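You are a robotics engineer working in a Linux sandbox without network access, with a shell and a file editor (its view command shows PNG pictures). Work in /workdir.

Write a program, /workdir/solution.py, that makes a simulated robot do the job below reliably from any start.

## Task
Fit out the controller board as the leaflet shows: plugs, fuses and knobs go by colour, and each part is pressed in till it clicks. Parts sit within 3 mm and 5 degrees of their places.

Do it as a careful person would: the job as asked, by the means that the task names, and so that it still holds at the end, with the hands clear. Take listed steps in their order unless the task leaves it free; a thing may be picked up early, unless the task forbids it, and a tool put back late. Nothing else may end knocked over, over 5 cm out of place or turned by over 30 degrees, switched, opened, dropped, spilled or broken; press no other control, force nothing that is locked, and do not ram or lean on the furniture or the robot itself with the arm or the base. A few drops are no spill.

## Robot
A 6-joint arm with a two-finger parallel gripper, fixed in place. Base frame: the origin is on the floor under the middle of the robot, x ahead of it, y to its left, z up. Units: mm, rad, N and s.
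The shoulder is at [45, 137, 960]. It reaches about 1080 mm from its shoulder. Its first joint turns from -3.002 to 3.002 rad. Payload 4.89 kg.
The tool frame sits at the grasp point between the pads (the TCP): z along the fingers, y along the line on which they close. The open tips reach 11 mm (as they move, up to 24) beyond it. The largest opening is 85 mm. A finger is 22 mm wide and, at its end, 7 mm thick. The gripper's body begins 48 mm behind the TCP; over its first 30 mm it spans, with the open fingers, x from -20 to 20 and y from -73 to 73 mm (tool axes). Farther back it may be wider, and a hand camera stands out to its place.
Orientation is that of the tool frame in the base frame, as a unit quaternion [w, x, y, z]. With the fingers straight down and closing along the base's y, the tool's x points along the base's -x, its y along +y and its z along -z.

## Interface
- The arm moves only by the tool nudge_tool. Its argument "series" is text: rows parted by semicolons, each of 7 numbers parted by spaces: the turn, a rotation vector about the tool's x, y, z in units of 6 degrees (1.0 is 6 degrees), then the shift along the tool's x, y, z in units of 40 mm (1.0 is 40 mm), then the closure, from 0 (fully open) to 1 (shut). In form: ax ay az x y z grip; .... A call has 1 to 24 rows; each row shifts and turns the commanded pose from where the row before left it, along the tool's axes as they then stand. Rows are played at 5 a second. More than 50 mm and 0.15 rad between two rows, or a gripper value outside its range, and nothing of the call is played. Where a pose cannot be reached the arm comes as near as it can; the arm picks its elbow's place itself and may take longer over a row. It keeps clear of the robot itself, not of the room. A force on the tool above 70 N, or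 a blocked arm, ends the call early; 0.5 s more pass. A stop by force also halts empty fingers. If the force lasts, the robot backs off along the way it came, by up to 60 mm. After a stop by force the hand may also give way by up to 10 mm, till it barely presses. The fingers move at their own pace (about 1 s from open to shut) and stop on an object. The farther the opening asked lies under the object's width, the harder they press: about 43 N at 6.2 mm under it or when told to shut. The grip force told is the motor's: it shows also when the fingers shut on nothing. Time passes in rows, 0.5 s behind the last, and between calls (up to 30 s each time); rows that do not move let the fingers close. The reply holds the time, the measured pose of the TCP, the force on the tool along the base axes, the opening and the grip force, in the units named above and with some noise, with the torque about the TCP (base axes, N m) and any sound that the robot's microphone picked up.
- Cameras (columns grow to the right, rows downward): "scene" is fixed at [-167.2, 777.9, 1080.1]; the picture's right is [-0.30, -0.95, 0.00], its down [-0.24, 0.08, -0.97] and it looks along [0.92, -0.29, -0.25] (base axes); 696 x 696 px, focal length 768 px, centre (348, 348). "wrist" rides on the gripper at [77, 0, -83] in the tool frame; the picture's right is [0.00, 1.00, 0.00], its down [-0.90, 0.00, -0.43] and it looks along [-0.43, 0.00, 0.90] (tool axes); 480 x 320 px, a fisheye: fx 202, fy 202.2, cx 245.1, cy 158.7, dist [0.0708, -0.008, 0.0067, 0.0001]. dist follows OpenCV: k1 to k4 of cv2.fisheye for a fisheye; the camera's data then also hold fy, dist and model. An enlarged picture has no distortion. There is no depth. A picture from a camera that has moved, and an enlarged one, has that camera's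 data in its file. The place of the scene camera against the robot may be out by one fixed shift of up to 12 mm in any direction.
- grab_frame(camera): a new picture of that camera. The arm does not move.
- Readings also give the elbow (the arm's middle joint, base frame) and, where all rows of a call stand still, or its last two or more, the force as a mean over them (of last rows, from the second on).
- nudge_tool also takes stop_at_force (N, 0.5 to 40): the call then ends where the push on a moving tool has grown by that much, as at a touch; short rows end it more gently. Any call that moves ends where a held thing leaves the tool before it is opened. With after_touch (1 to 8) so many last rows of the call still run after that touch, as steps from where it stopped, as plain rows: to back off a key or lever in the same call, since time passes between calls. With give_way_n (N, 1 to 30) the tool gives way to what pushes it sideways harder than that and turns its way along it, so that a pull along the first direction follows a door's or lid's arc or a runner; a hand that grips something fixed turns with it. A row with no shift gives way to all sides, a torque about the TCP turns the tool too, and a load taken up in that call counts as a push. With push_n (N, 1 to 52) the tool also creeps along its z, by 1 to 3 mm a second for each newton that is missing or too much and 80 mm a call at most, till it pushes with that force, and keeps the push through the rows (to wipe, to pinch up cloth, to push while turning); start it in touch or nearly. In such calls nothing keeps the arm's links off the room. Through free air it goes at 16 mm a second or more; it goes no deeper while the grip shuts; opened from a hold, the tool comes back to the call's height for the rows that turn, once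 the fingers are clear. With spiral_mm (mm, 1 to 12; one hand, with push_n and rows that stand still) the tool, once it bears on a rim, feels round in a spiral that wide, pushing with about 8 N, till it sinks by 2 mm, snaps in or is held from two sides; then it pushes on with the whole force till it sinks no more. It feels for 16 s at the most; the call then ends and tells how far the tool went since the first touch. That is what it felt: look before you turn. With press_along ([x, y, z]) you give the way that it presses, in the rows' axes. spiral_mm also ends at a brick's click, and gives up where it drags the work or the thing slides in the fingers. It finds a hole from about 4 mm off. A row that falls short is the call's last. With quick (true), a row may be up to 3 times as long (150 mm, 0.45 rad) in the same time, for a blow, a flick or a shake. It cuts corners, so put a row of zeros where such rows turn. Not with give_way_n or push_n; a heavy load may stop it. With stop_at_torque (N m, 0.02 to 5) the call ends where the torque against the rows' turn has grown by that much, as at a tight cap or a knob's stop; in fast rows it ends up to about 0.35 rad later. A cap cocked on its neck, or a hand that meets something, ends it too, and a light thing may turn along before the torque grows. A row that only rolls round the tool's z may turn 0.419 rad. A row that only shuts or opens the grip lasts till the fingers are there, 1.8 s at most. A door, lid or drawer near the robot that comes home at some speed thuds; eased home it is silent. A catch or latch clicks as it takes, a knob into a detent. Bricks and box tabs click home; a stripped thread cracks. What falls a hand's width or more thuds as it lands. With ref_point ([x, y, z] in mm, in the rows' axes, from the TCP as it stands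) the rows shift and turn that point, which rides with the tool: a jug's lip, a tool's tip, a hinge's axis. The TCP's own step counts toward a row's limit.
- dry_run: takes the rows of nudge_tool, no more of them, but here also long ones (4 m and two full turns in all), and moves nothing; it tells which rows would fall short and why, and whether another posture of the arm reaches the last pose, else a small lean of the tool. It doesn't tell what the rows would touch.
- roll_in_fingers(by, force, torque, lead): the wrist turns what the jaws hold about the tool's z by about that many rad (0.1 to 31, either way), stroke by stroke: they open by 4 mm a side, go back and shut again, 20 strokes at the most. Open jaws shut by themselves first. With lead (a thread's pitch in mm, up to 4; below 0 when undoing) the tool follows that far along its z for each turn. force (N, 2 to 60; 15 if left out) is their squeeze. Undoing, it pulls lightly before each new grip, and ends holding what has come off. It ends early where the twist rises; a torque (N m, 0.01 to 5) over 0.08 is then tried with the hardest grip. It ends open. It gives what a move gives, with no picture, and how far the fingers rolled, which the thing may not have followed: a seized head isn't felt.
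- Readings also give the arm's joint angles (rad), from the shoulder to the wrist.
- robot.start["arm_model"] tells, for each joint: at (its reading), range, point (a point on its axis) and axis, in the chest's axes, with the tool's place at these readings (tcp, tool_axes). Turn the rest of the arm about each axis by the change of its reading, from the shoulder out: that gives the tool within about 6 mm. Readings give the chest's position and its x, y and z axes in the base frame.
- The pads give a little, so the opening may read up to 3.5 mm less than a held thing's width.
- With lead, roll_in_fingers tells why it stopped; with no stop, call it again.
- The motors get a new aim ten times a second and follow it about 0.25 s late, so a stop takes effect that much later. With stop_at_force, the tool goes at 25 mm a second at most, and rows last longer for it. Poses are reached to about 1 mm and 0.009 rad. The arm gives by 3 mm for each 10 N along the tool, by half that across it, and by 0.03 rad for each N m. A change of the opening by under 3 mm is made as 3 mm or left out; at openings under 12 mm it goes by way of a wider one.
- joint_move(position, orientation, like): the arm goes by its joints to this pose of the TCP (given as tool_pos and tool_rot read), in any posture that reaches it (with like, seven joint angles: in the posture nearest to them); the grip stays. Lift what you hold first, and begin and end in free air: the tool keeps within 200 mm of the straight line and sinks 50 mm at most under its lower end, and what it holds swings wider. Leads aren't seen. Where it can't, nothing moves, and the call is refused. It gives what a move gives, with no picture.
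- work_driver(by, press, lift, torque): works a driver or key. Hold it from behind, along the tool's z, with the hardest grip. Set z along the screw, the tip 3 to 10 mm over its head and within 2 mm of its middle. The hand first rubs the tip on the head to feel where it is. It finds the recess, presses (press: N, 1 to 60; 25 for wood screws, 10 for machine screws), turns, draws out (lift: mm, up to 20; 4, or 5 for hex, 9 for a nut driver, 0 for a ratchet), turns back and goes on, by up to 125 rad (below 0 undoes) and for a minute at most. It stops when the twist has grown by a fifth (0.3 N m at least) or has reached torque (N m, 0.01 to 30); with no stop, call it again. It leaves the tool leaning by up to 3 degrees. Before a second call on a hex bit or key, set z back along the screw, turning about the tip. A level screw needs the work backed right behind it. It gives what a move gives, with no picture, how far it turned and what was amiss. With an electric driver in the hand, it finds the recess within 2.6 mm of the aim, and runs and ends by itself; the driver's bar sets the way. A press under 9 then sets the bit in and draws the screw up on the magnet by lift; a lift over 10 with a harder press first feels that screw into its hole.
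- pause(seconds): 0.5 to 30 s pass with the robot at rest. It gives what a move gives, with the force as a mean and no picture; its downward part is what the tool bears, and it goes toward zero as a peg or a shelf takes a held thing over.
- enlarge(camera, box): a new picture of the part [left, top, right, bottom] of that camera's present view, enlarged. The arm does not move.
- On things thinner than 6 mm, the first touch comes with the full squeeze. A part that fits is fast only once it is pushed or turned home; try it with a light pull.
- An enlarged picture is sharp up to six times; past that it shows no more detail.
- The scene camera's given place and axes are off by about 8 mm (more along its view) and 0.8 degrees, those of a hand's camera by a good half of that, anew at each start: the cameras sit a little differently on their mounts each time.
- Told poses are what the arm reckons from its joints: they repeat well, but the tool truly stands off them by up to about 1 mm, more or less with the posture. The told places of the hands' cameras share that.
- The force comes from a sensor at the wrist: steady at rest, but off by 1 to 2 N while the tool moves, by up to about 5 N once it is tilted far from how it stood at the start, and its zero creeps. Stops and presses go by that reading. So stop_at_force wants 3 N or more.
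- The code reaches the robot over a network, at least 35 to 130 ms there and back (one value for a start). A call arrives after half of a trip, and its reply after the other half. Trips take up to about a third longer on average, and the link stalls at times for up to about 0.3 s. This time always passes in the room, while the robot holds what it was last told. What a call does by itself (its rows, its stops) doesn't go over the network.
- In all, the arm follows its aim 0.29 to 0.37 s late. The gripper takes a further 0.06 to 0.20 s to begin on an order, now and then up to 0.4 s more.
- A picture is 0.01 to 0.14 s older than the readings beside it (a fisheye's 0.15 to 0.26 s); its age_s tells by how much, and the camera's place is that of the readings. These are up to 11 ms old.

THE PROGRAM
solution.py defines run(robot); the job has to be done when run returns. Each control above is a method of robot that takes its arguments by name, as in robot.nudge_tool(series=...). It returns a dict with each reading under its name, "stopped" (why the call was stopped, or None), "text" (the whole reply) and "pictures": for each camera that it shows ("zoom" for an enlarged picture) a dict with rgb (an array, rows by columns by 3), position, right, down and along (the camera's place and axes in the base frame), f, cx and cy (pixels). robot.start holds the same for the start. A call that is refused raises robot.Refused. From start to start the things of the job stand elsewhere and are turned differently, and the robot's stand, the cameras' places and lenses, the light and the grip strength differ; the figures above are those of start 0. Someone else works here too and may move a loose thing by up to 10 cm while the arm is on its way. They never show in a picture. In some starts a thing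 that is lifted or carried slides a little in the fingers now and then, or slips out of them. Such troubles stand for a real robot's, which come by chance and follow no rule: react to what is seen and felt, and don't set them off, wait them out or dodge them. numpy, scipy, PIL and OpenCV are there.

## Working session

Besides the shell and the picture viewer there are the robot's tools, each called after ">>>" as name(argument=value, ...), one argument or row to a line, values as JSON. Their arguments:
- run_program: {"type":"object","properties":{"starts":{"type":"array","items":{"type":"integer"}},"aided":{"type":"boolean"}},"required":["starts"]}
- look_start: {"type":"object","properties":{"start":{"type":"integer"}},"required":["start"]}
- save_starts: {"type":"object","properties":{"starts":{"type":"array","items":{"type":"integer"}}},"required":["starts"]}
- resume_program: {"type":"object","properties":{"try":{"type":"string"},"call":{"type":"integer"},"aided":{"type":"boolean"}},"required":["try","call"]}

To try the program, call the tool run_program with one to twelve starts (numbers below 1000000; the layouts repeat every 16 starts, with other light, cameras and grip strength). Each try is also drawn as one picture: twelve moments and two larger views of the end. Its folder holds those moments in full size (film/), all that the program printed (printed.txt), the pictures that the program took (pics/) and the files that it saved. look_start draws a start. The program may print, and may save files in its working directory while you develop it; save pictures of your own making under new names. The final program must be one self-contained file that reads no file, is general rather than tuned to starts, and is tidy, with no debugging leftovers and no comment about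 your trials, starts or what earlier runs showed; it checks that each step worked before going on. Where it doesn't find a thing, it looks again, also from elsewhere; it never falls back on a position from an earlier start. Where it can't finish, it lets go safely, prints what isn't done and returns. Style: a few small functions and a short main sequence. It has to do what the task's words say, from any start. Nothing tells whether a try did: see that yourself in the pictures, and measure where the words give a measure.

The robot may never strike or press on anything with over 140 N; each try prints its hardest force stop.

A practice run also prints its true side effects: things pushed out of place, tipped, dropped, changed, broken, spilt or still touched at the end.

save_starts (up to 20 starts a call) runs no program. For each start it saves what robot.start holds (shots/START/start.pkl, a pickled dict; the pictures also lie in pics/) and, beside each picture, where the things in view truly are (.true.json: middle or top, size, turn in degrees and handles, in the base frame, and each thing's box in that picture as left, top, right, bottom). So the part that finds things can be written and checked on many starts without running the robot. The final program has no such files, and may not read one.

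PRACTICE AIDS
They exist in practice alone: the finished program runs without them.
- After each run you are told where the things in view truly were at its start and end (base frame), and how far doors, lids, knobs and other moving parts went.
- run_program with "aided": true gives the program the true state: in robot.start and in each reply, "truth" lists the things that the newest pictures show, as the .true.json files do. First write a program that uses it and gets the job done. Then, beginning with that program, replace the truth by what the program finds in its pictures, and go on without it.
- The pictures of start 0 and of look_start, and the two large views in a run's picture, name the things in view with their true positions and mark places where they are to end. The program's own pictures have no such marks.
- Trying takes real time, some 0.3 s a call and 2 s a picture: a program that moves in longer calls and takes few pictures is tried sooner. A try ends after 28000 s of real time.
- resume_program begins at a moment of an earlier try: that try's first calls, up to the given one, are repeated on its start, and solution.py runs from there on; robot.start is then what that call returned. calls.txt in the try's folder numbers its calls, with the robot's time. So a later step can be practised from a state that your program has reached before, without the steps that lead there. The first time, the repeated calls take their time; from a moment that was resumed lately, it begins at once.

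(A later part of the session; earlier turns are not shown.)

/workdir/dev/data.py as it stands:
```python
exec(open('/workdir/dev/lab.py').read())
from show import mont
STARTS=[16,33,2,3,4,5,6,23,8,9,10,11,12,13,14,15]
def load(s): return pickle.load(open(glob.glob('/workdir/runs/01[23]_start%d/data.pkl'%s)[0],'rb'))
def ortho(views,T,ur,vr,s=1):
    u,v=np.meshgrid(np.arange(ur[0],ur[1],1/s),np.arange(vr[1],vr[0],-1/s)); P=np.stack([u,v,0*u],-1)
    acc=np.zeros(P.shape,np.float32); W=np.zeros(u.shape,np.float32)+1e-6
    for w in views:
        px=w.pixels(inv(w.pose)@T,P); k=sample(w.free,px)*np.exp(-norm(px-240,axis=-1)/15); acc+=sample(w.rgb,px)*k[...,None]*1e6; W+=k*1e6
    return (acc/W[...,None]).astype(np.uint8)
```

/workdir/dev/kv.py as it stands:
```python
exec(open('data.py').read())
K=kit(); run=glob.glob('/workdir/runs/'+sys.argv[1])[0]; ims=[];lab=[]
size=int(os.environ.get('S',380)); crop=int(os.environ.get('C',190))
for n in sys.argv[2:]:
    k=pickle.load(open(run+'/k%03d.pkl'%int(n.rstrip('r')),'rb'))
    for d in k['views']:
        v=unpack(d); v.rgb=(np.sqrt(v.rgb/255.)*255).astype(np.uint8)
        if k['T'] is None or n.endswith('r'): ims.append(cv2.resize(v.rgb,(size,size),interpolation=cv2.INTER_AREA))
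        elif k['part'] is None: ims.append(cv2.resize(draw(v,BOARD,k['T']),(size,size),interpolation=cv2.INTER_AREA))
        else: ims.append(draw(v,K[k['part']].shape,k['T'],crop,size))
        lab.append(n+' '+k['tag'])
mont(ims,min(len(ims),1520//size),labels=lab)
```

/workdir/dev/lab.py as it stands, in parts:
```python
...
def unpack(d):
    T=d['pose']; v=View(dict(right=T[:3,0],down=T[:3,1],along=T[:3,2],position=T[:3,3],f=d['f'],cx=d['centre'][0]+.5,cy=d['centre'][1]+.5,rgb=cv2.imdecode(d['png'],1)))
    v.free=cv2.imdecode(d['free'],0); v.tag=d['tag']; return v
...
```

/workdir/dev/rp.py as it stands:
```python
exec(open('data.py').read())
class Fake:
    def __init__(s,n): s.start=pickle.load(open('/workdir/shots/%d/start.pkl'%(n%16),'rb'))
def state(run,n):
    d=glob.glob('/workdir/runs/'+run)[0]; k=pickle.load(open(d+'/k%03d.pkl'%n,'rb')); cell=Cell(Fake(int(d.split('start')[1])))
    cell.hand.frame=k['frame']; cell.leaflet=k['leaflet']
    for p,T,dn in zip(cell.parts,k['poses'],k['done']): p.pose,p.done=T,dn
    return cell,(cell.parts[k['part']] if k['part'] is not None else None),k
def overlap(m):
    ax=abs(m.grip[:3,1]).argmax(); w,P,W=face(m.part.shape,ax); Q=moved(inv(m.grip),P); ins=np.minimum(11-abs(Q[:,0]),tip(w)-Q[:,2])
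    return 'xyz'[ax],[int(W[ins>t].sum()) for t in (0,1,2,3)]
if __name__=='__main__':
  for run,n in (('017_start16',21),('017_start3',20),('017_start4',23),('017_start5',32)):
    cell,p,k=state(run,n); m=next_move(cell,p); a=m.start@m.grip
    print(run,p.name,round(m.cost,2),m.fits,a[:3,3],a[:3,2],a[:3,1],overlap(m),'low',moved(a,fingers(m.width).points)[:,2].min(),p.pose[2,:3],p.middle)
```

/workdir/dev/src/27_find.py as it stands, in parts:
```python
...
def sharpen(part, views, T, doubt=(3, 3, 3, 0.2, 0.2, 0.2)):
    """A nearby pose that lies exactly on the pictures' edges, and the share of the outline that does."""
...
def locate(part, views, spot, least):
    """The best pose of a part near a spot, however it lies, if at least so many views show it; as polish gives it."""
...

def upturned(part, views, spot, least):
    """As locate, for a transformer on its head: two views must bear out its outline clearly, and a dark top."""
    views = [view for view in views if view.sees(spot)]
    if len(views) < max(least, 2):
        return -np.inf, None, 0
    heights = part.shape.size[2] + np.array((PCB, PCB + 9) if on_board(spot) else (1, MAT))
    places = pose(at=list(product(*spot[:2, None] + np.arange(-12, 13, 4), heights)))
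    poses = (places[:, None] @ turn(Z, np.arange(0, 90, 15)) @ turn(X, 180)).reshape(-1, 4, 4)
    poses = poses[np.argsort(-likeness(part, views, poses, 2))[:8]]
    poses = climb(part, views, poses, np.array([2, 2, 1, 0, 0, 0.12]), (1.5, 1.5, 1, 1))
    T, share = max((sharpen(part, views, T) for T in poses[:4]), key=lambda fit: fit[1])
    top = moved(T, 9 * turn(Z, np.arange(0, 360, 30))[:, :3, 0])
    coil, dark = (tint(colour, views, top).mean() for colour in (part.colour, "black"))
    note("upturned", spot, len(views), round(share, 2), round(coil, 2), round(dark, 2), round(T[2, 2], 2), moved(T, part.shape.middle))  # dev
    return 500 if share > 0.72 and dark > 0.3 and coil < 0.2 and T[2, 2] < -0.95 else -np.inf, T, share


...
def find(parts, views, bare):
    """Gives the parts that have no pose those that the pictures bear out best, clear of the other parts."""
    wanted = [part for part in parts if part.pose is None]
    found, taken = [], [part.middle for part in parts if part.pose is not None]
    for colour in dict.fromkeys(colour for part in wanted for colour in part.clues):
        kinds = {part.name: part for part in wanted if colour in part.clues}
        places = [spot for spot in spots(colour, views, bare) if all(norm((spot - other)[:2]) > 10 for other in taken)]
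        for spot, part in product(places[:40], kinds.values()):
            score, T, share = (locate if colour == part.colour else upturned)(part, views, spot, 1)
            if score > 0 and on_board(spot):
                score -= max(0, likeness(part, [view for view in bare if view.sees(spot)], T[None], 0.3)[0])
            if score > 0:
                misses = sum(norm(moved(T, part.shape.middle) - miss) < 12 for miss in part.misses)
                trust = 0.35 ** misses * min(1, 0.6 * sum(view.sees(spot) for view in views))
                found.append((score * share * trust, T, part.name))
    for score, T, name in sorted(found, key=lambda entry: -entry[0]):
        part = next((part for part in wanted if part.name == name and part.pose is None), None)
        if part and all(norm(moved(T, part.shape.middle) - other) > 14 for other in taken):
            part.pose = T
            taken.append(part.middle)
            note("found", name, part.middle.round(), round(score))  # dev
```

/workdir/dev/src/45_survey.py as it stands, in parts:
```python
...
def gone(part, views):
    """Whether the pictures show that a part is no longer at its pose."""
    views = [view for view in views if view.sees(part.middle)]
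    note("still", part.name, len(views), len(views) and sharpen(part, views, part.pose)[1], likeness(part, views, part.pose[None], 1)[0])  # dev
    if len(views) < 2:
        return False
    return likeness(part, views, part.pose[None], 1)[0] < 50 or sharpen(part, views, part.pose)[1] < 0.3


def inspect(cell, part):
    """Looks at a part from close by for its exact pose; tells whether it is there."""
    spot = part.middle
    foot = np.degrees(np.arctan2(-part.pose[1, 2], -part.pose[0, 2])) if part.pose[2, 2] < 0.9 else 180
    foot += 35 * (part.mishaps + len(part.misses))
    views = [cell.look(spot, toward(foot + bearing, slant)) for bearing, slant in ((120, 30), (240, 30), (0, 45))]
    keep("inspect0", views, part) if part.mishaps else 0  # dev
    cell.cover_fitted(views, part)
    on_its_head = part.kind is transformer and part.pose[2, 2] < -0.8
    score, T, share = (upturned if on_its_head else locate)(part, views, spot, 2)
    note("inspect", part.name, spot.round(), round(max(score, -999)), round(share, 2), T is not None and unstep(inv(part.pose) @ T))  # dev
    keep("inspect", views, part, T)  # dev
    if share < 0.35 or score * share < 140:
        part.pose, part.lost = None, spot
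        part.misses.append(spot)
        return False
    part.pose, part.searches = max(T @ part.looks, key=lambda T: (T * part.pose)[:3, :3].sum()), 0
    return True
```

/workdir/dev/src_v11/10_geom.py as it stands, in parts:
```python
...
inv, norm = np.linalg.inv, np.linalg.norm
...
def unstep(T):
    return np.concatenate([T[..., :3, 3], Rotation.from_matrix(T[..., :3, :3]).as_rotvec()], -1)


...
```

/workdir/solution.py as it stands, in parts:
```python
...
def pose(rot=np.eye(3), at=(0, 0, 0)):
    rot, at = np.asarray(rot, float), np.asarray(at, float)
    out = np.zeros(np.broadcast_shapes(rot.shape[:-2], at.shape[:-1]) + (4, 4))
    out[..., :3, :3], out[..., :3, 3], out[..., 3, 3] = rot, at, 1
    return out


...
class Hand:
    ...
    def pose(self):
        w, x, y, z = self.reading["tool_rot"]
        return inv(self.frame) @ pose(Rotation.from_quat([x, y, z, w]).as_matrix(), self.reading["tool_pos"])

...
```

View /workdir/runs/034_start322/film.png

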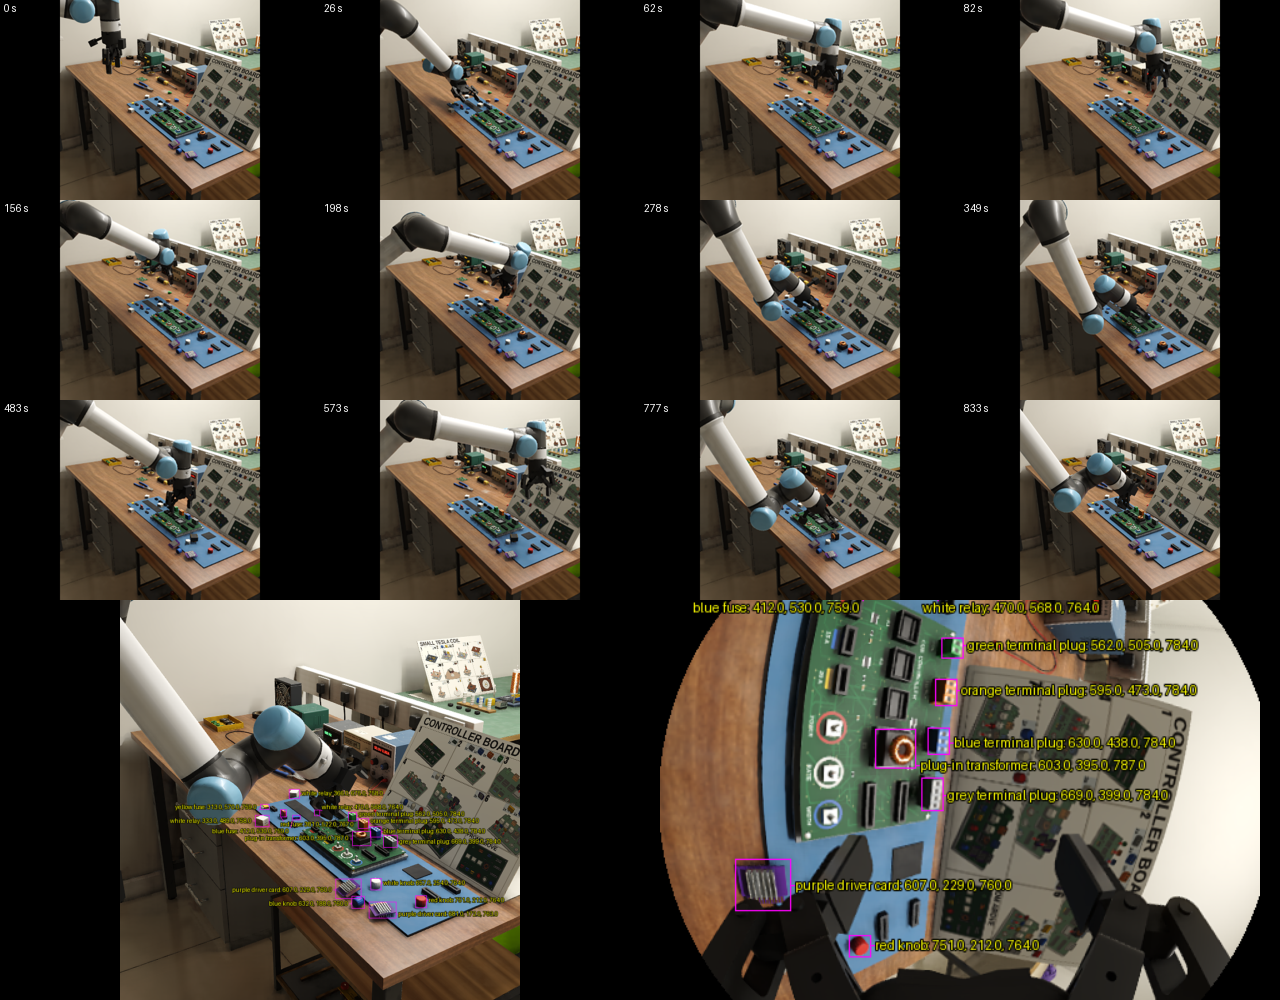

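```bash
cd /workdir/dev; grep -n "keep.*inspect\|upturned.*\[16" ../runs/034_start322/log.txt | cut -c1-150; export OMP_NUM_THREADS=1 OPENBLAS_NUM_THREADS=1; python3 kv.py 034_start322 2 4; cat > t_up5.py <<'E'
exec(open('rp.py').read().split("if __name__")[0])
def note(*a): print('   ',*a[2:])
for n in (2,4):
    cell,p,k=state('034_start322',n); V=[unpack(d) for d in k['views']]
    print(n,[round(float(sharpen(p,[v],p.pose)[1]),2) for v in V],sharpen(p,V,p.pose)[1],unstep(inv(p.pose)@sharpen(p,V,p.pose)[0]))
    for i in range(3): upturned(p,V,p.middle,2)
E
python3 t_up5.py
```

```text
45: 588.0 upturned [174.  62.  14.] 4 0.18 0.0 1.0 -0.99 [168.59  54.19  25.53]
46: 588.0 upturned [174.  46.  14.] 3 0.34 0.0 0.87 -1.0 [167.75  44.8   23.59]
47: 588.0 upturned [156.  46.  14.] 4 0.19 0.0 1.0 -0.99 [168.58  54.17  25.48]
48: 588.0 upturned [162. -30.  14.] 3 0.84 0.0 0.66 -1.0 [163.03 -23.25  20.59]
77: 633.7 upturned [163.03 -23.25  20.59] 3 0.56 0.0 0.73 -1.0 [162.86 -23.05  20.82]
79: 633.7       keep 2 inspect
118: 698.1 upturned [160.  60.  26.] 4 0.23 0.0 0.94 -1.0 [157.57  57.36  24.07]
119: 698.1 upturned [162. -32.  14.] 4 0.84 0.0 0.48 -1.0 [163.5  -22.93  21.18]
143: 724.9 upturned [163.5  -22.93  21.18] 3 0.74 0.0 0.7 -1.0 [163.77 -23.21  20.82]
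145: 724.9       keep 4 inspect
168: 767.7       keep 6 inspect
2 [0.87, 0.88, 0.8] 0.562506 [-0.2   0.35 -0.23  0.04  0.02  0.01]
    3 0.56 0.0 0.73 -1.0 [162.85 -23.05  20.82]
    3 0.56 0.0 0.73 -1.0 [162.86 -23.05  20.81]
    3 0.56 0.0 0.73 -1.0 [162.85 -23.04  20.83]
4 [0.88, 0.86, 0.9] 0.7358183 [-0.51  0.23  0.35 -0.01  0.03 -0.  ]
    3 0.74 0.0 0.7 -1.0 [163.76 -23.21  20.82]
    3 0.74 0.0 0.7 -1.0 [163.76 -23.21  20.82]
    3 0.74 0.0 0.7 -1.0 [163.77 -23.21  20.82]
```

View /tmp/m.png

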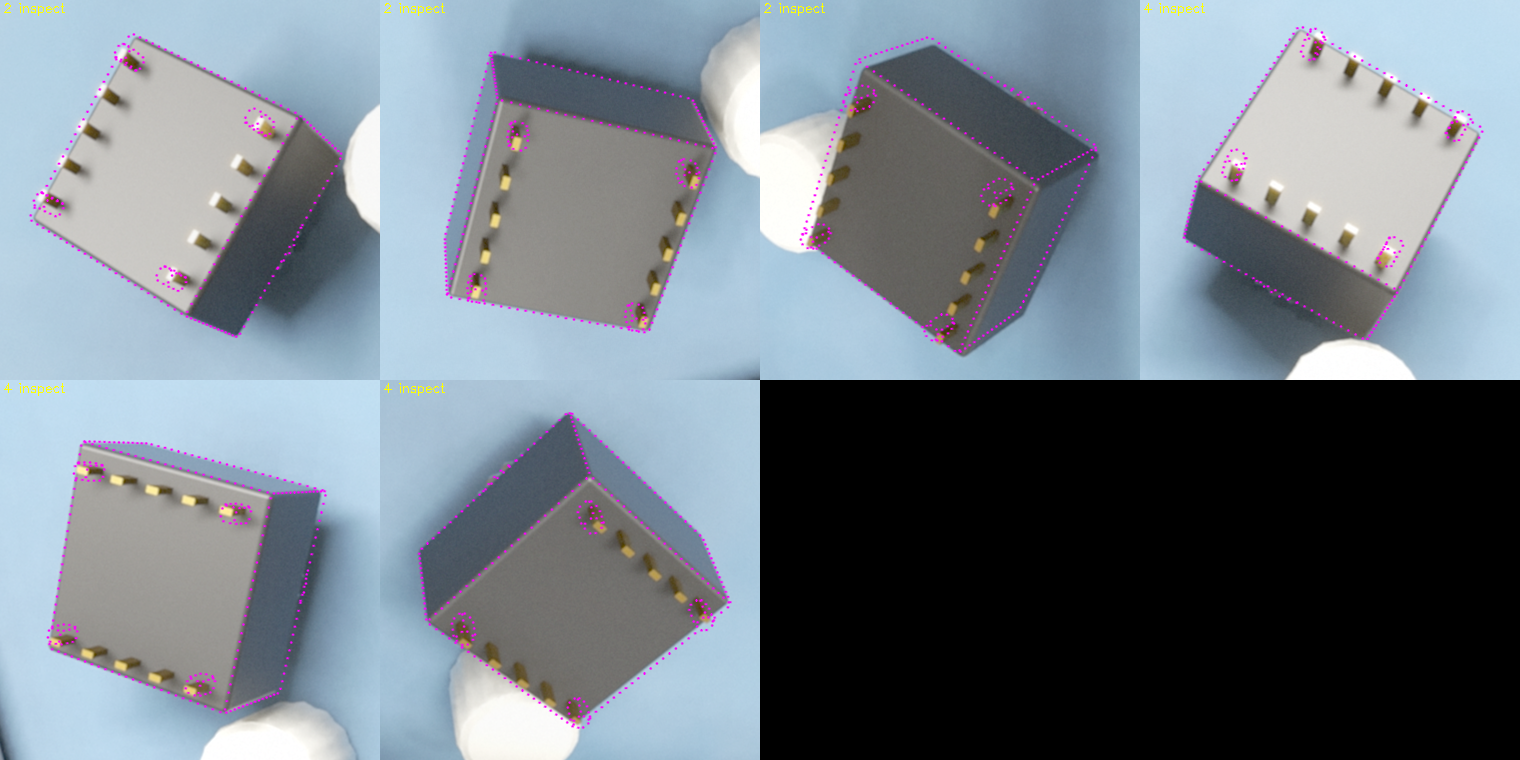

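```bash
cd /workdir/dev; python3 - <<'E'
p='src/27_find.py'; s=open(p).read()
s=s.replace('''def upturned(part, views, spot, least):
    """As locate, for a transformer on its head: two views must bear out its outline clearly, and a dark top."""''','''def upturned(part, views, spot, enough):
    """As locate, for a transformer on its head: two views must bear out enough of its outline, and a dark top."""''')
s=s.replace("    if len(views) < max(least, 2):\n","    if len(views) < 2:\n")
s=s.replace("500 if share > 0.72 and","500 if share > enough and")
s=s.replace("score, T, share = (locate if colour == part.colour else upturned)(part, views, spot, 1)","score, T, share = upturned(part, views, spot, 0.72) if colour == \"black\" else locate(part, views, spot, 1)")
open(p,'w').write(s)
p='src/45_survey.py'; s=open(p).read()
s=s.replace("(upturned if on_its_head else locate)(part, views, spot, 2)","upturned(part, views, spot, 0.45) if on_its_head else locate(part, views, spot, 2)")
open(p,'w').write(s)
E
cat > t_up6.py <<'E'
exec(open('rp.py').read().split("if __name__")[0])
for n in (2,4,6):
    cell,p,k=state('034_start322',n); V=iter([unpack(d) for d in k['views']]); cell.look=lambda *a:next(V)
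    print(n,inspect(cell,p),p.middle,p.pose[:3,2])
E
export OMP_NUM_THREADS=1 OPENBLAS_NUM_THREADS=1; python3 t_up6.py; python3 t_up.py 75-82 | tail -2; cd ..; python3 dev/build.py; cp solution.py dev/solution_v12.py; cp -r dev/src dev/src_v12; diff dev/solution_v11.py solution.py; grep -cE "# dev|note\(|keep\(|trace\(|fussy|truth" solution.py
```

```text
2 True [162.85 -23.05  20.82] [ 0.01 -0.01 -1.  ]
4 True [163.77 -23.21  20.8 ] [ 0.02 -0.02 -1.  ]
6 True [152.12  -8.65  20.75] [-0.01 -1.    0.01]
found copper transformer [163. -23.  21.] 440
75-82 10s [ 0.   -0.01 -1.  ]
1457 lines; longest 120
223a224,228
>     def clues(self):
>         """The colours by which it is looked for. A transformer that has fallen on its head hides its coil."""
>         return (self.colour, "black") if self.kind is transformer and self.searches else (self.colour,)
> 
>     @property
548a554,569
> def upturned(part, views, spot, enough):
>     """As locate, for a transformer on its head: two views must bear out enough of its outline, and a dark top."""
>     views = [view for view in views if view.sees(spot)]
>     if len(views) < 2:
>         return -np.inf, None, 0
>     heights = part.shape.size[2] + np.array((PCB, PCB + 9) if on_board(spot) else (1, MAT))
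>     places = pose(at=list(product(*spot[:2, None] + np.arange(-12, 13, 4), heights)))
>     poses = (places[:, None] @ turn(Z, np.arange(0, 90, 15)) @ turn(X, 180)).reshape(-1, 4, 4)
>     poses = poses[np.argsort(-likeness(part, views, poses, 2))[:8]]
>     poses = climb(part, views, poses, np.array([2, 2, 1, 0, 0, 0.12]), (1.5, 1.5, 1, 1))
>     T, share = max((sharpen(part, views, T) for T in poses[:4]), key=lambda fit: fit[1])
>     top = moved(T, 9 * turn(Z, np.arange(0, 360, 30))[:, :3, 0])
>     coil, dark = (tint(colour, views, top).mean() for colour in (part.colour, "black"))
>     return 500 if share > enough and dark > 0.3 and coil < 0.2 and T[2, 2] < -0.95 else -np.inf, T, share
> 
> 
566,567c587,588
<     for colour in dict.fromkeys(part.colour for part in wanted):
<         kinds = {part.name: part for part in wanted if part.colour == colour}
---
>     for colour in dict.fromkeys(colour for part in wanted for colour in part.clues):
>         kinds = {part.name: part for part in wanted if colour in part.clues}
570c591
<             score, T, share = locate(part, views, spot, 1)
---
>             score, T, share = upturned(part, views, spot, 0.72) if colour == "black" else locate(part, views, spot, 1)
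920c941,942
<     score, T, share = locate(part, views, spot, 2)
---
>     on_its_head = part.kind is transformer and part.pose[2, 2] < -0.8
>     score, T, share = upturned(part, views, spot, 0.45) if on_its_head else locate(part, views, spot, 2)
0
```

>>> run_program(
  starts=[318,319,324,326,328,329,331,333,336,338,339,341],
  aided=false,
)

```text
start 318: the program ran to its end; ended at 1397 s after 642 calls; force stops 0; side effects: none; picture: runs/035_start318/film.png
truly, at the start (base frame, mm): green terminal plug middle [455.0, 817.0, 763.0], turned -140.0 degrees; orange terminal plug middle [456.0, 762.0, 768.0], turned -45.0 degrees; blue terminal plug middle [488.0, 731.0, 768.0], turned -45.0 degrees; grey terminal plug middle [519.0, 700.0, 768.0], turned -45.0 degrees; white relay middle [294.0, 707.0, 764.0], turned 147.0 degrees; white relay middle [417.0, 757.0, 766.0], turned -26.0 degrees; white relay middle [529.0, 436.0, 758.0], turned 42.0 degrees; red fuse middle [374.0, 639.0, 759.0], turned 9.0 degrees; blue fuse middle [422.0, 544.0, 753.0], turned -45.0 degrees; yellow fuse middle [369.0, 688.0, 759.0], turned 62.0 degrees; plug-in transformer middle [877.0, 369.0, 765.0], turned 104.0 degrees; purple driver card middle [805.0, 337.0, 763.0], turned 39.0 degrees; purple driver card middle [749.0, 276.0, 763.0], turned -159.0 degrees; red knob middle [703.0, 290.0, 764.0], turned 53.0 degrees; white knob middle [636.0, 387.0, 764.0], turned -48.0 degrees; blue knob middle [618.0, 346.0, 758.0], turned -101.0 degrees
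truly, at the end (base frame, mm): green terminal plug middle [563.0, 648.0, 784.0], turned 135.0 degrees; orange terminal plug middle [596.0, 615.0, 784.0], turned -45.0 degrees; blue terminal plug middle [631.0, 580.0, 784.0], turned 135.0 degrees; grey terminal plug middle [669.0, 542.0, 784.0], turned -45.0 degrees; white relay middle [551.0, 591.0, 787.0], turned 135.0 degrees; white relay middle [577.0, 565.0, 787.0], turned 135.0 degrees; white relay middle [526.0, 616.0, 787.0], turned 135.0 degrees; red fuse middle [486.0, 582.0, 783.0], turned 135.0 degrees; blue fuse middle [509.0, 560.0, 783.0], turned 136.0 degrees; yellow fuse middle [531.0, 537.0, 783.0], turned 134.0 degrees; plug-in transformer middle [604.0, 538.0, 787.0], turned 135.0 degrees; purple driver card middle [655.0, 513.0, 792.0], turned 135.0 degrees; purple driver card middle [630.0, 488.0, 792.0], turned 135.0 degrees; red knob middle [557.0, 509.0, 786.0], turned 3.0 degrees; white knob middle [582.0, 483.0, 786.0], turned -59.0 degrees; blue knob middle [608.0, 458.0, 786.0], turned -156.0 degrees
All parts are fitted.

start 319: the program ran to its end; ended at 1309 s after 616 calls; force stops 0; side effects: none; picture: runs/035_start319/film.png
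truly, at the start (base frame, mm): green terminal plug middle [534.0, 747.0, 761.0], turned 100.0 degrees; orange terminal plug middle [569.0, 701.0, 763.0], turned 9.0 degrees; blue terminal plug middle [622.0, 718.0, 757.0], turned -129.0 degrees; grey terminal plug middle [590.0, 629.0, 768.0], turned -45.0 degrees; white relay middle [338.0, 631.0, 758.0], turned 5.0 degrees; white relay middle [401.0, 705.0, 761.0], turned -3.0 degrees; white relay middle [487.0, 616.0, 767.0], turned -12.0 degrees; red fuse middle [432.0, 585.0, 759.0], turned -65.0 degrees; blue fuse middle [468.0, 540.0, 759.0], turned 107.0 degrees; yellow fuse middle [397.0, 652.0, 759.0], turned -57.0 degrees; plug-in transformer middle [907.0, 298.0, 770.0], turned -86.0 degrees; purple driver card middle [859.0, 213.0, 757.0], turned 3.0 degrees; purple driver card middle [592.0, 384.0, 761.0], turned -74.0 degrees; red knob middle [779.0, 239.0, 764.0], turned 150.0 degrees; white knob middle [725.0, 296.0, 764.0], turned 104.0 degrees; blue knob middle [767.0, 286.0, 764.0], turned -45.0 degrees
truly, at the end (base frame, mm): green terminal plug middle [634.0, 577.0, 784.0], turned 135.0 degrees; orange terminal plug middle [667.0, 544.0, 784.0], turned 136.0 degrees; blue terminal plug middle [702.0, 509.0, 784.0], turned 135.0 degrees; grey terminal plug middle [740.0, 471.0, 784.0], turned -45.0 degrees; white relay middle [597.0, 545.0, 787.0], turned 135.0 degrees; white relay middle [622.0, 519.0, 787.0], turned 135.0 degrees; white relay middle [647.0, 494.0, 787.0], turned 136.0 degrees; red fuse middle [557.0, 511.0, 783.0], turned 135.0 degrees; blue fuse middle [580.0, 488.0, 783.0], turned 135.0 degrees; yellow fuse middle [602.0, 466.0, 783.0], turned 137.0 degrees; plug-in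 transformer middle [675.0, 467.0, 787.0], turned -45.0 degrees; purple driver card middle [726.0, 442.0, 792.0], turned 135.0 degrees; purple driver card middle [700.0, 417.0, 792.0], turned 135.0 degrees; red knob middle [628.0, 438.0, 786.0], turned 122.0 degrees; white knob middle [653.0, 412.0, 786.0], turned 72.0 degrees; blue knob middle [679.0, 387.0, 786.0], turned -90.0 degrees
red knob: the part has moved
All parts are fitted.

start 324: the program ran to its end; ended at 1421 s after 645 calls; force stops 0; side effects: none; picture: runs/035_start324/film.png
truly, at the start (base frame, mm): green terminal plug middle [489.0, 742.0, 757.0], turned 1.0 degrees; orange terminal plug middle [450.0, 678.0, 763.0], turned -126.0 degrees; blue terminal plug middle [453.0, 625.0, 768.0], turned -45.0 degrees; grey terminal plug middle [528.0, 676.0, 757.0], turned -150.0 degrees; white relay middle [333.0, 628.0, 767.0], turned -21.0 degrees; white relay middle [281.0, 584.0, 764.0], turned 130.0 degrees; white relay middle [398.0, 649.0, 764.0], turned -160.0 degrees; red fuse middle [365.0, 561.0, 759.0], turned 147.0 degrees; blue fuse middle [384.0, 518.0, 767.0], turned -45.0 degrees; yellow fuse middle [306.0, 596.0, 767.0], turned -45.0 degrees; plug-in transformer middle [651.0, 342.0, 770.0], turned -19.0 degrees; purple driver card middle [802.0, 277.0, 763.0], turned 136.0 degrees; purple driver card middle [447.0, 369.0, 757.0], turned 174.0 degrees; red knob middle [650.0, 202.0, 764.0], turned 39.0 degrees; white knob middle [609.0, 275.0, 764.0], turned 38.0 degrees; blue knob middle [660.0, 273.0, 764.0], turned 100.0 degrees
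truly, at the end (base frame, mm): green terminal plug middle [528.0, 541.0, 784.0], turned 135.0 degrees; orange terminal plug middle [560.0, 509.0, 784.0], turned 135.0 degrees; blue terminal plug middle [596.0, 473.0, 784.0], turned -45.0 degrees; grey terminal plug middle [633.0, 436.0, 784.0], turned 135.0 degrees; white relay middle [541.0, 459.0, 787.0], turned 135.0 degrees; white relay middle [490.0, 510.0, 787.0], turned 135.0 degrees; white relay middle [516.0, 484.0, 787.0], turned 135.0 degrees; red fuse middle [451.0, 475.0, 783.0], turned 135.0 degrees; blue fuse middle [474.0, 453.0, 783.0], turned 135.0 degrees; yellow fuse middle [496.0, 431.0, 783.0], turned 135.0 degrees; plug-in transformer middle [569.0, 431.0, 787.0], turned -45.0 degrees; purple driver card middle [620.0, 407.0, 792.0], turned 135.0 degrees; purple driver card middle [594.0, 382.0, 792.0], turned 135.0 degrees; red knob middle [521.0, 402.0, 786.0], turned -21.0 degrees; white knob middle [547.0, 377.0, 786.0], turned 28.0 degrees; blue knob middle [572.0, 351.0, 786.0], turned 52.0 degrees
purple card: the part has moved
purple card: the part does not go in
All parts are fitted.

start 326: the program ran to its end; ended at 1412 s after 659 calls; force stops 0; side effects: none; picture: runs/035_start326/film.png
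truly, at the start (base frame, mm): green terminal plug middle [452.0, 906.0, 757.0], turned 60.0 degrees; orange terminal plug middle [477.0, 863.0, 757.0], turned -143.0 degrees; blue terminal plug middle [488.0, 731.0, 768.0], turned -45.0 degrees; grey terminal plug middle [545.0, 735.0, 762.0], turned 120.0 degrees; white relay middle [306.0, 662.0, 761.0], turned 160.0 degrees; white relay middle [457.0, 667.0, 767.0], turned 116.0 degrees; white relay middle [345.0, 621.0, 758.0], turned -116.0 degrees; red fuse middle [380.0, 663.0, 767.0], turned -45.0 degrees; blue fuse middle [401.0, 598.0, 759.0], turned -164.0 degrees; yellow fuse middle [296.0, 749.0, 753.0], turned 8.0 degrees; plug-in transformer middle [744.0, 465.0, 773.0], turned 150.0 degrees; purple driver card middle [737.0, 347.0, 763.0], turned 150.0 degrees; purple driver card middle [814.0, 352.0, 763.0], turned 134.0 degrees; red knob middle [755.0, 296.0, 764.0], turned -48.0 degrees; white knob middle [621.0, 351.0, 760.0], turned -25.0 degrees; blue knob middle [701.0, 397.0, 764.0], turned -82.0 degrees
truly, at the end (base frame, mm): green terminal plug middle [563.0, 648.0, 784.0], turned 134.0 degrees; orange terminal plug middle [596.0, 615.0, 784.0], turned 135.0 degrees; blue terminal plug middle [631.0, 580.0, 784.0], turned -45.0 degrees; grey terminal plug middle [669.0, 542.0, 784.0], turned 135.0 degrees; white relay middle [551.0, 590.0, 787.0], turned 134.0 degrees; white relay middle [577.0, 565.0, 787.0], turned 136.0 degrees; white relay middle [526.0, 616.0, 787.0], turned 135.0 degrees; red fuse middle [486.0, 582.0, 783.0], turned 135.0 degrees; blue fuse middle [509.0, 559.0, 783.0], turned 135.0 degrees; yellow fuse middle [531.0, 537.0, 783.0], turned 135.0 degrees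; plug-in transformer middle [604.0, 537.0, 787.0], turned 135.0 degrees; purple driver card middle [630.0, 488.0, 792.0], turned 134.0 degrees; purple driver card middle [655.0, 513.0, 792.0], turned 135.0 degrees; red knob middle [557.0, 508.0, 786.0], turned -81.0 degrees; white knob middle [582.0, 483.0, 786.0], turned 178.0 degrees; blue knob middle [608.0, 458.0, 786.0], turned -89.0 degrees
All parts are fitted.

start 328: the program ran to its end; ended at 1736 s after 800 calls; force stops 0; side effects: none; picture: runs/035_start328/film.png
truly, at the start (base frame, mm): green terminal plug middle [570.0, 771.0, 757.0], turned 155.0 degrees; orange terminal plug middle [521.0, 705.0, 757.0], turned -131.0 degrees; blue terminal plug middle [523.0, 625.0, 768.0], turned -45.0 degrees; grey terminal plug middle [570.0, 610.0, 763.0], turned -62.0 degrees; white relay middle [454.0, 590.0, 767.0], turned -34.0 degrees; white relay middle [403.0, 707.0, 761.0], turned 117.0 degrees; white relay middle [379.0, 680.0, 762.0], turned -32.0 degrees; red fuse middle [416.0, 557.0, 767.0], turned -45.0 degrees; blue fuse middle [402.0, 501.0, 755.0], turned -77.0 degrees; yellow fuse middle [352.0, 629.0, 759.0], turned -49.0 degrees; plug-in transformer middle [830.0, 202.0, 767.0], turned -157.0 degrees; purple driver card middle [669.0, 236.0, 760.0], turned 129.0 degrees; purple driver card middle [614.0, 287.0, 760.0], turned -98.0 degrees; red knob middle [757.0, 201.0, 764.0], turned -39.0 degrees; white knob middle [693.0, 290.0, 764.0], turned -45.0 degrees; blue knob middle [732.0, 251.0, 764.0], turned -45.0 degrees
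truly, at the end (base frame, mm): green terminal plug middle [599.0, 542.0, 784.0], turned 135.0 degrees; orange terminal plug middle [631.0, 509.0, 784.0], turned 135.0 degrees; blue terminal plug middle [667.0, 474.0, 784.0], turned -45.0 degrees; grey terminal plug middle [705.0, 436.0, 784.0], turned 134.0 degrees; white relay middle [613.0, 459.0, 787.0], turned 135.0 degrees; white relay middle [587.0, 485.0, 787.0], turned 135.0 degrees; white relay middle [561.0, 510.0, 787.0], turned 135.0 degrees; red fuse middle [522.0, 476.0, 783.0], turned 135.0 degrees; blue fuse middle [545.0, 453.0, 783.0], turned 135.0 degrees; yellow fuse middle [567.0, 431.0, 783.0], turned 135.0 degrees; plug-in transformer middle [640.0, 432.0, 787.0], turned -45.0 degrees; purple driver card middle [666.0, 382.0, 792.0], turned -45.0 degrees; purple driver card middle [691.0, 408.0, 792.0], turned 136.0 degrees; red knob middle [593.0, 403.0, 786.0], turned 1.0 degrees; white knob middle [618.0, 377.0, 786.0], turned -117.0 degrees; blue knob middle [644.0, 352.0, 786.0], turned -2.0 degrees
orange plug: the part has moved
grey plug: the part does not go in
All parts are fitted.

start 329: the program ran to its end; ended at 1675 s after 762 calls; force stops 0; side effects: none; picture: runs/035_start329/film.png
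truly, at the start (base frame, mm): green terminal plug middle [498.0, 923.0, 757.0], turned -146.0 degrees; orange terminal plug middle [542.0, 820.0, 760.0], turned 74.0 degrees; blue terminal plug middle [590.0, 748.0, 763.0], turned 87.0 degrees; grey terminal plug middle [589.0, 700.0, 768.0], turned -45.0 degrees; white relay middle [485.0, 718.0, 767.0], turned 154.0 degrees; white relay middle [375.0, 727.0, 764.0], turned 9.0 degrees; white relay middle [389.0, 664.0, 763.0], turned -135.0 degrees; red fuse middle [458.0, 708.0, 759.0], turned -48.0 degrees; blue fuse middle [444.0, 597.0, 753.0], turned 26.0 degrees; yellow fuse middle [419.0, 738.0, 759.0], turned 97.0 degrees; plug-in transformer middle [901.0, 322.0, 764.0], turned 63.0 degrees; purple driver card middle [827.0, 503.0, 764.0], turned -58.0 degrees; purple driver card middle [744.0, 361.0, 763.0], turned -179.0 degrees; red knob middle [827.0, 350.0, 764.0], turned -143.0 degrees; white knob middle [667.0, 369.0, 760.0], turned -51.0 degrees; blue knob middle [712.0, 325.0, 758.0], turned -172.0 degrees
truly, at the end (base frame, mm): green terminal plug middle [634.0, 648.0, 784.0], turned -44.0 degrees; orange terminal plug middle [666.0, 615.0, 784.0], turned 135.0 degrees; blue terminal plug middle [702.0, 580.0, 784.0], turned 135.0 degrees; grey terminal plug middle [740.0, 542.0, 784.0], turned -45.0 degrees; white relay middle [647.0, 565.0, 787.0], turned 135.0 degrees; white relay middle [622.0, 591.0, 787.0], turned 135.0 degrees; white relay middle [596.0, 616.0, 787.0], turned 135.0 degrees; red fuse middle [557.0, 582.0, 783.0], turned 135.0 degrees; blue fuse middle [579.0, 560.0, 783.0], turned 135.0 degrees; yellow fuse middle [602.0, 537.0, 783.0], turned 135.0 degrees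; plug-in transformer middle [675.0, 538.0, 787.0], turned -45.0 degrees; purple driver card middle [701.0, 488.0, 792.0], turned 136.0 degrees; purple driver card middle [726.0, 514.0, 792.0], turned 135.0 degrees; red knob middle [627.0, 509.0, 786.0], turned -136.0 degrees; white knob middle [653.0, 483.0, 786.0], turned -87.0 degrees; blue knob middle [678.0, 458.0, 786.0], turned 135.0 degrees
green plug: stopped in row 5: the held thing left the tool; the commanded pose is now the measured one
blue fuse: the grip missed
All parts are fitted.

start 331: the program ran to its end; ended at 1492 s after 685 calls; force stops 0; side effects: none; picture: runs/035_start331/film.png
truly, at the start (base frame, mm): green terminal plug middle [532.0, 687.0, 768.0], turned -45.0 degrees; orange terminal plug middle [576.0, 680.0, 763.0], turned 92.0 degrees; blue terminal plug middle [594.0, 625.0, 768.0], turned -45.0 degrees; grey terminal plug middle [649.0, 648.0, 757.0], turned -74.0 degrees; white relay middle [488.0, 677.0, 767.0], turned 163.0 degrees; white relay middle [510.0, 573.0, 764.0], turned 128.0 degrees; white relay middle [487.0, 602.0, 765.0], turned -42.0 degrees; red fuse middle [478.0, 491.0, 753.0], turned -69.0 degrees; blue fuse middle [518.0, 450.0, 753.0], turned 177.0 degrees; yellow fuse middle [428.0, 618.0, 759.0], turned -70.0 degrees; plug-in transformer middle [588.0, 374.0, 764.0], turned 46.0 degrees; purple driver card middle [829.0, 359.0, 766.0], turned 157.0 degrees; purple driver card middle [954.0, 248.0, 761.0], turned -98.0 degrees; red knob middle [841.0, 212.0, 764.0], turned -45.0 degrees; white knob middle [732.0, 230.0, 758.0], turned 84.0 degrees; blue knob middle [800.0, 226.0, 764.0], turned 111.0 degrees
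truly, at the end (base frame, mm): green terminal plug middle [670.0, 541.0, 784.0], turned -45.0 degrees; orange terminal plug middle [702.0, 509.0, 784.0], turned 135.0 degrees; blue terminal plug middle [737.0, 474.0, 784.0], turned -45.0 degrees; grey terminal plug middle [776.0, 435.0, 784.0], turned 135.0 degrees; white relay middle [683.0, 459.0, 787.0], turned 135.0 degrees; white relay middle [632.0, 510.0, 787.0], turned 135.0 degrees; white relay middle [658.0, 484.0, 787.0], turned 135.0 degrees; red fuse middle [593.0, 475.0, 783.0], turned 135.0 degrees; blue fuse middle [615.0, 453.0, 783.0], turned 135.0 degrees; yellow fuse middle [638.0, 430.0, 783.0], turned 136.0 degrees; plug-in transformer middle [710.0, 431.0, 787.0], turned -45.0 degrees; purple driver card middle [762.0, 407.0, 792.0], turned 135.0 degrees; purple driver card middle [736.0, 382.0, 792.0], turned 135.0 degrees; red knob middle [663.0, 402.0, 786.0], turned -27.0 degrees; white knob middle [688.0, 377.0, 786.0], turned 48.0 degrees; blue knob middle [714.0, 351.0, 786.0], turned 121.0 degrees
white relay: stopped in row 4: the held thing left the tool; the commanded pose is now the measured one
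white relay: stopped in row 24: the held thing left the tool; the commanded pose is now the measured one
All parts are fitted.

start 333: the program ran to its end; ended at 1570 s after 730 calls; force stops 0; side effects: none; picture: runs/035_start333/film.png
truly, at the start (base frame, mm): green terminal plug middle [474.0, 700.0, 760.0], turned -53.0 degrees; orange terminal plug middle [573.0, 644.0, 760.0], turned 22.0 degrees; blue terminal plug middle [559.0, 590.0, 768.0], turned -45.0 degrees; grey terminal plug middle [613.0, 588.0, 763.0], turned -151.0 degrees; white relay middle [482.0, 582.0, 767.0], turned 111.0 degrees; white relay middle [492.0, 505.0, 764.0], turned -133.0 degrees; white relay middle [471.0, 452.0, 764.0], turned 145.0 degrees; red fuse middle [389.0, 505.0, 753.0], turned 75.0 degrees; blue fuse middle [511.0, 460.0, 759.0], turned 45.0 degrees; yellow fuse middle [368.0, 557.0, 759.0], turned 119.0 degrees; plug-in transformer middle [866.0, 173.0, 767.0], turned -139.0 degrees; purple driver card middle [834.0, 133.0, 761.0], turned -97.0 degrees; purple driver card middle [790.0, 328.0, 766.0], turned -149.0 degrees; red knob middle [798.0, 196.0, 764.0], turned -94.0 degrees; white knob middle [649.0, 253.0, 758.0], turned -103.0 degrees; blue knob middle [701.0, 196.0, 758.0], turned 107.0 degrees
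truly, at the end (base frame, mm): green terminal plug middle [634.0, 506.0, 784.0], turned 136.0 degrees; orange terminal plug middle [667.0, 473.0, 784.0], turned -45.0 degrees; blue terminal plug middle [702.0, 438.0, 784.0], turned -45.0 degrees; grey terminal plug middle [740.0, 400.0, 784.0], turned 135.0 degrees; white relay middle [647.0, 423.0, 787.0], turned 135.0 degrees; white relay middle [596.0, 474.0, 787.0], turned 136.0 degrees; white relay middle [622.0, 449.0, 787.0], turned 136.0 degrees; red fuse middle [557.0, 440.0, 783.0], turned 135.0 degrees; blue fuse middle [580.0, 417.0, 783.0], turned 136.0 degrees; yellow fuse middle [602.0, 395.0, 783.0], turned 135.0 degrees; plug-in transformer middle [675.0, 396.0, 787.0], turned 135.0 degrees; purple driver card middle [700.0, 346.0, 792.0], turned 135.0 degrees; purple driver card middle [726.0, 371.0, 792.0], turned 135.0 degrees; red knob middle [628.0, 367.0, 786.0], turned -123.0 degrees; white knob middle [653.0, 341.0, 786.0], turned -166.0 degrees; blue knob middle [678.0, 316.0, 786.0], turned 58.0 degrees
orange plug: stopped in row 7: the held thing left the tool; the commanded pose is now the measured one
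copper transformer: stopped in row 17: the held thing left the tool; the commanded pose is now the measured one
purple card: the part does not go in
blue fuse: the part has moved
yellow fuse: stopped in row 14: the held thing left the tool; the commanded pose is now the measured one
All parts are fitted.

start 336: the program ran to its end; ended at 1749 s after 800 calls; force stops 0; side effects: none; picture: runs/035_start336/film.png
truly, at the start (base frame, mm): green terminal plug middle [547.0, 813.0, 758.0], turned 94.0 degrees; orange terminal plug middle [562.0, 752.0, 763.0], turned -29.0 degrees; blue terminal plug middle [641.0, 721.0, 758.0], turned -62.0 degrees; grey terminal plug middle [625.0, 665.0, 768.0], turned -45.0 degrees; white relay middle [457.0, 608.0, 764.0], turned 94.0 degrees; white relay middle [505.0, 645.0, 764.0], turned 175.0 degrees; white relay middle [692.0, 678.0, 758.0], turned -96.0 degrees; red fuse middle [478.0, 566.0, 753.0], turned -141.0 degrees; blue fuse middle [504.0, 559.0, 759.0], turned 27.0 degrees; yellow fuse middle [360.0, 672.0, 753.0], turned 120.0 degrees; plug-in transformer middle [642.0, 392.0, 765.0], turned 66.0 degrees; purple driver card middle [817.0, 405.0, 763.0], turned 48.0 degrees; purple driver card middle [886.0, 278.0, 763.0], turned 94.0 degrees; red knob middle [846.0, 247.0, 764.0], turned -31.0 degrees; white knob middle [756.0, 355.0, 764.0], turned -45.0 degrees; blue knob middle [794.0, 242.0, 758.0], turned 23.0 degrees
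truly, at the end (base frame, mm): green terminal plug middle [670.0, 613.0, 784.0], turned 135.0 degrees; orange terminal plug middle [702.0, 580.0, 784.0], turned 135.0 degrees; blue terminal plug middle [737.0, 545.0, 784.0], turned 135.0 degrees; grey terminal plug middle [775.0, 507.0, 784.0], turned -45.0 degrees; white relay middle [632.0, 581.0, 787.0], turned 135.0 degrees; white relay middle [683.0, 530.0, 787.0], turned 136.0 degrees; white relay middle [657.0, 555.0, 787.0], turned -45.0 degrees; red fuse middle [593.0, 547.0, 783.0], turned 135.0 degrees; blue fuse middle [615.0, 524.0, 783.0], turned 135.0 degrees; yellow fuse middle [638.0, 501.0, 783.0], turned 135.0 degrees; plug-in transformer middle [710.0, 502.0, 787.0], turned 135.0 degrees; purple driver card middle [736.0, 453.0, 792.0], turned 136.0 degrees; purple driver card middle [762.0, 478.0, 792.0], turned 135.0 degrees; red knob middle [663.0, 473.0, 786.0], turned -54.0 degrees; white knob middle [688.0, 448.0, 786.0], turned -86.0 degrees; blue knob middle [714.0, 423.0, 786.0], turned -37.0 degrees
copper transformer: stopped in row 10: the held thing left the tool; the commanded pose is now the measured one
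white relay: the part does not go in
purple card: the part has moved
All parts are fitted.

start 338: the program ran to its end; ended at 1559 s after 721 calls; force stops 0; side effects: none; picture: runs/035_start338/film.png
truly, at the start (base frame, mm): green terminal plug middle [478.0, 767.0, 757.0], turned -78.0 degrees; orange terminal plug middle [494.0, 643.0, 762.0], turned 83.0 degrees; blue terminal plug middle [536.0, 672.0, 757.0], turned -71.0 degrees; grey terminal plug middle [519.0, 559.0, 768.0], turned -45.0 degrees; white relay middle [469.0, 568.0, 764.0], turned -122.0 degrees; white relay middle [333.0, 489.0, 758.0], turned 66.0 degrees; white relay middle [366.0, 675.0, 758.0], turned 0.0 degrees; red fuse middle [380.0, 522.0, 767.0], turned -45.0 degrees; blue fuse middle [412.0, 530.0, 759.0], turned 20.0 degrees; yellow fuse middle [313.0, 570.0, 759.0], turned 123.0 degrees; plug-in transformer middle [711.0, 309.0, 772.0], turned -49.0 degrees; purple driver card middle [681.0, 172.0, 763.0], turned 30.0 degrees; purple driver card middle [607.0, 229.0, 760.0], turned -138.0 degrees; red knob middle [751.0, 212.0, 764.0], turned -72.0 degrees; white knob middle [658.0, 255.0, 764.0], turned -45.0 degrees; blue knob middle [632.0, 188.0, 760.0], turned -34.0 degrees
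truly, at the end (base frame, mm): green terminal plug middle [563.0, 506.0, 784.0], turned 135.0 degrees; orange terminal plug middle [595.0, 473.0, 784.0], turned 135.0 degrees; blue terminal plug middle [631.0, 438.0, 784.0], turned 135.0 degrees; grey terminal plug middle [669.0, 400.0, 784.0], turned -45.0 degrees; white relay middle [550.0, 448.0, 787.0], turned 135.0 degrees; white relay middle [576.0, 423.0, 787.0], turned -46.0 degrees; white relay middle [525.0, 474.0, 787.0], turned -45.0 degrees; red fuse middle [486.0, 440.0, 783.0], turned -45.0 degrees; blue fuse middle [508.0, 417.0, 783.0], turned 135.0 degrees; yellow fuse middle [531.0, 395.0, 783.0], turned 135.0 degrees; plug-in transformer middle [604.0, 396.0, 787.0], turned -45.0 degrees; purple driver card middle [654.0, 372.0, 792.0], turned 135.0 degrees; purple driver card middle [629.0, 346.0, 792.0], turned -45.0 degrees; red knob middle [556.0, 367.0, 786.0], turned -74.0 degrees; white knob middle [582.0, 341.0, 786.0], turned -87.0 degrees; blue knob middle [607.0, 316.0, 786.0], turned -151.0 degrees
white relay: stopped in row 16: the held thing left the tool; the commanded pose is now the measured one
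red fuse: stopped in row 16: the held thing left the tool; the commanded pose is now the measured one
All parts are fitted.

start 339: the program ran to its end; ended at 1454 s after 667 calls; force stops 0; side effects: none; picture: runs/035_start339/film.png
truly, at the start (base frame, mm): green terminal plug middle [567.0, 652.0, 768.0], turned -45.0 degrees; orange terminal plug middle [598.0, 621.0, 768.0], turned -45.0 degrees; blue terminal plug middle [643.0, 625.0, 763.0], turned -128.0 degrees; grey terminal plug middle [660.0, 559.0, 768.0], turned -45.0 degrees; white relay middle [549.0, 443.0, 764.0], turned 172.0 degrees; white relay middle [529.0, 666.0, 764.0], turned -126.0 degrees; white relay middle [499.0, 501.0, 764.0], turned 37.0 degrees; red fuse middle [571.0, 537.0, 762.0], turned -27.0 degrees; blue fuse middle [557.0, 506.0, 759.0], turned -79.0 degrees; yellow fuse middle [508.0, 584.0, 759.0], turned -119.0 degrees; plug-in transformer middle [842.0, 273.0, 770.0], turned -32.0 degrees; purple driver card middle [906.0, 215.0, 764.0], turned -166.0 degrees; purple driver card middle [764.0, 244.0, 763.0], turned 89.0 degrees; red knob middle [869.0, 147.0, 764.0], turned 79.0 degrees; white knob middle [782.0, 193.0, 758.0], turned -90.0 degrees; blue knob middle [834.0, 182.0, 764.0], turned 9.0 degrees
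truly, at the end (base frame, mm): green terminal plug middle [705.0, 506.0, 784.0], turned -45.0 degrees; orange terminal plug middle [737.0, 474.0, 784.0], turned -45.0 degrees; blue terminal plug middle [773.0, 438.0, 784.0], turned 135.0 degrees; grey terminal plug middle [811.0, 400.0, 784.0], turned -45.0 degrees; white relay middle [667.0, 474.0, 787.0], turned 135.0 degrees; white relay middle [693.0, 449.0, 787.0], turned 135.0 degrees; white relay middle [718.0, 423.0, 787.0], turned 136.0 degrees; red fuse middle [628.0, 440.0, 783.0], turned 136.0 degrees; blue fuse middle [651.0, 417.0, 783.0], turned 135.0 degrees; yellow fuse middle [674.0, 395.0, 783.0], turned -44.0 degrees; plug-in transformer middle [746.0, 396.0, 787.0], turned -45.0 degrees; purple driver card middle [772.0, 346.0, 792.0], turned 135.0 degrees; purple driver card middle [797.0, 372.0, 792.0], turned 136.0 degrees; red knob middle [699.0, 367.0, 786.0], turned 89.0 degrees; white knob middle [724.0, 342.0, 786.0], turned -142.0 degrees; blue knob middle [750.0, 316.0, 786.0], turned 12.0 degrees
yellow fuse: the grip missed
All parts are fitted.

start 341: the program ran to its end; ended at 1498 s after 689 calls; force stops 0; side effects: none; picture: runs/035_start341/film.png
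truly, at the start (base frame, mm): green terminal plug middle [489.0, 793.0, 757.0], turned 162.0 degrees; orange terminal plug middle [607.0, 767.0, 757.0], turned -67.0 degrees; blue terminal plug middle [559.0, 660.0, 768.0], turned -45.0 degrees; grey terminal plug middle [608.0, 677.0, 761.0], turned 147.0 degrees; white relay middle [488.0, 649.0, 767.0], turned 18.0 degrees; white relay middle [569.0, 400.0, 761.0], turned 87.0 degrees; white relay middle [478.0, 691.0, 766.0], turned 152.0 degrees; red fuse middle [441.0, 615.0, 759.0], turned 102.0 degrees; blue fuse middle [467.0, 568.0, 759.0], turned 56.0 degrees; yellow fuse middle [350.0, 640.0, 757.0], turned -153.0 degrees; plug-in transformer middle [801.0, 181.0, 767.0], turned -45.0 degrees; purple driver card middle [885.0, 245.0, 761.0], turned 4.0 degrees; purple driver card middle [816.0, 431.0, 765.0], turned -128.0 degrees; red knob middle [838.0, 269.0, 764.0], turned 163.0 degrees; white knob middle [776.0, 292.0, 764.0], turned 66.0 degrees; blue knob middle [750.0, 221.0, 760.0], turned -30.0 degrees
truly, at the end (base frame, mm): green terminal plug middle [634.0, 577.0, 784.0], turned 135.0 degrees; orange terminal plug middle [667.0, 544.0, 784.0], turned 134.0 degrees; blue terminal plug middle [702.0, 509.0, 784.0], turned -45.0 degrees; grey terminal plug middle [740.0, 471.0, 784.0], turned 135.0 degrees; white relay middle [648.0, 494.0, 787.0], turned 136.0 degrees; white relay middle [597.0, 545.0, 787.0], turned 135.0 degrees; white relay middle [622.0, 520.0, 787.0], turned 135.0 degrees; red fuse middle [557.0, 511.0, 783.0], turned 135.0 degrees; blue fuse middle [580.0, 488.0, 783.0], turned 135.0 degrees; yellow fuse middle [603.0, 466.0, 783.0], turned 135.0 degrees;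 plug-in transformer middle [675.0, 467.0, 787.0], turned -45.0 degrees; purple driver card middle [700.0, 417.0, 792.0], turned 136.0 degrees; purple driver card middle [726.0, 442.0, 792.0], turned 135.0 degrees; red knob middle [628.0, 438.0, 786.0], turned 138.0 degrees; white knob middle [653.0, 412.0, 786.0], turned 44.0 degrees; blue knob middle [679.0, 387.0, 786.0], turned -150.0 degrees
white relay: the part has moved
All parts are fitted.
```

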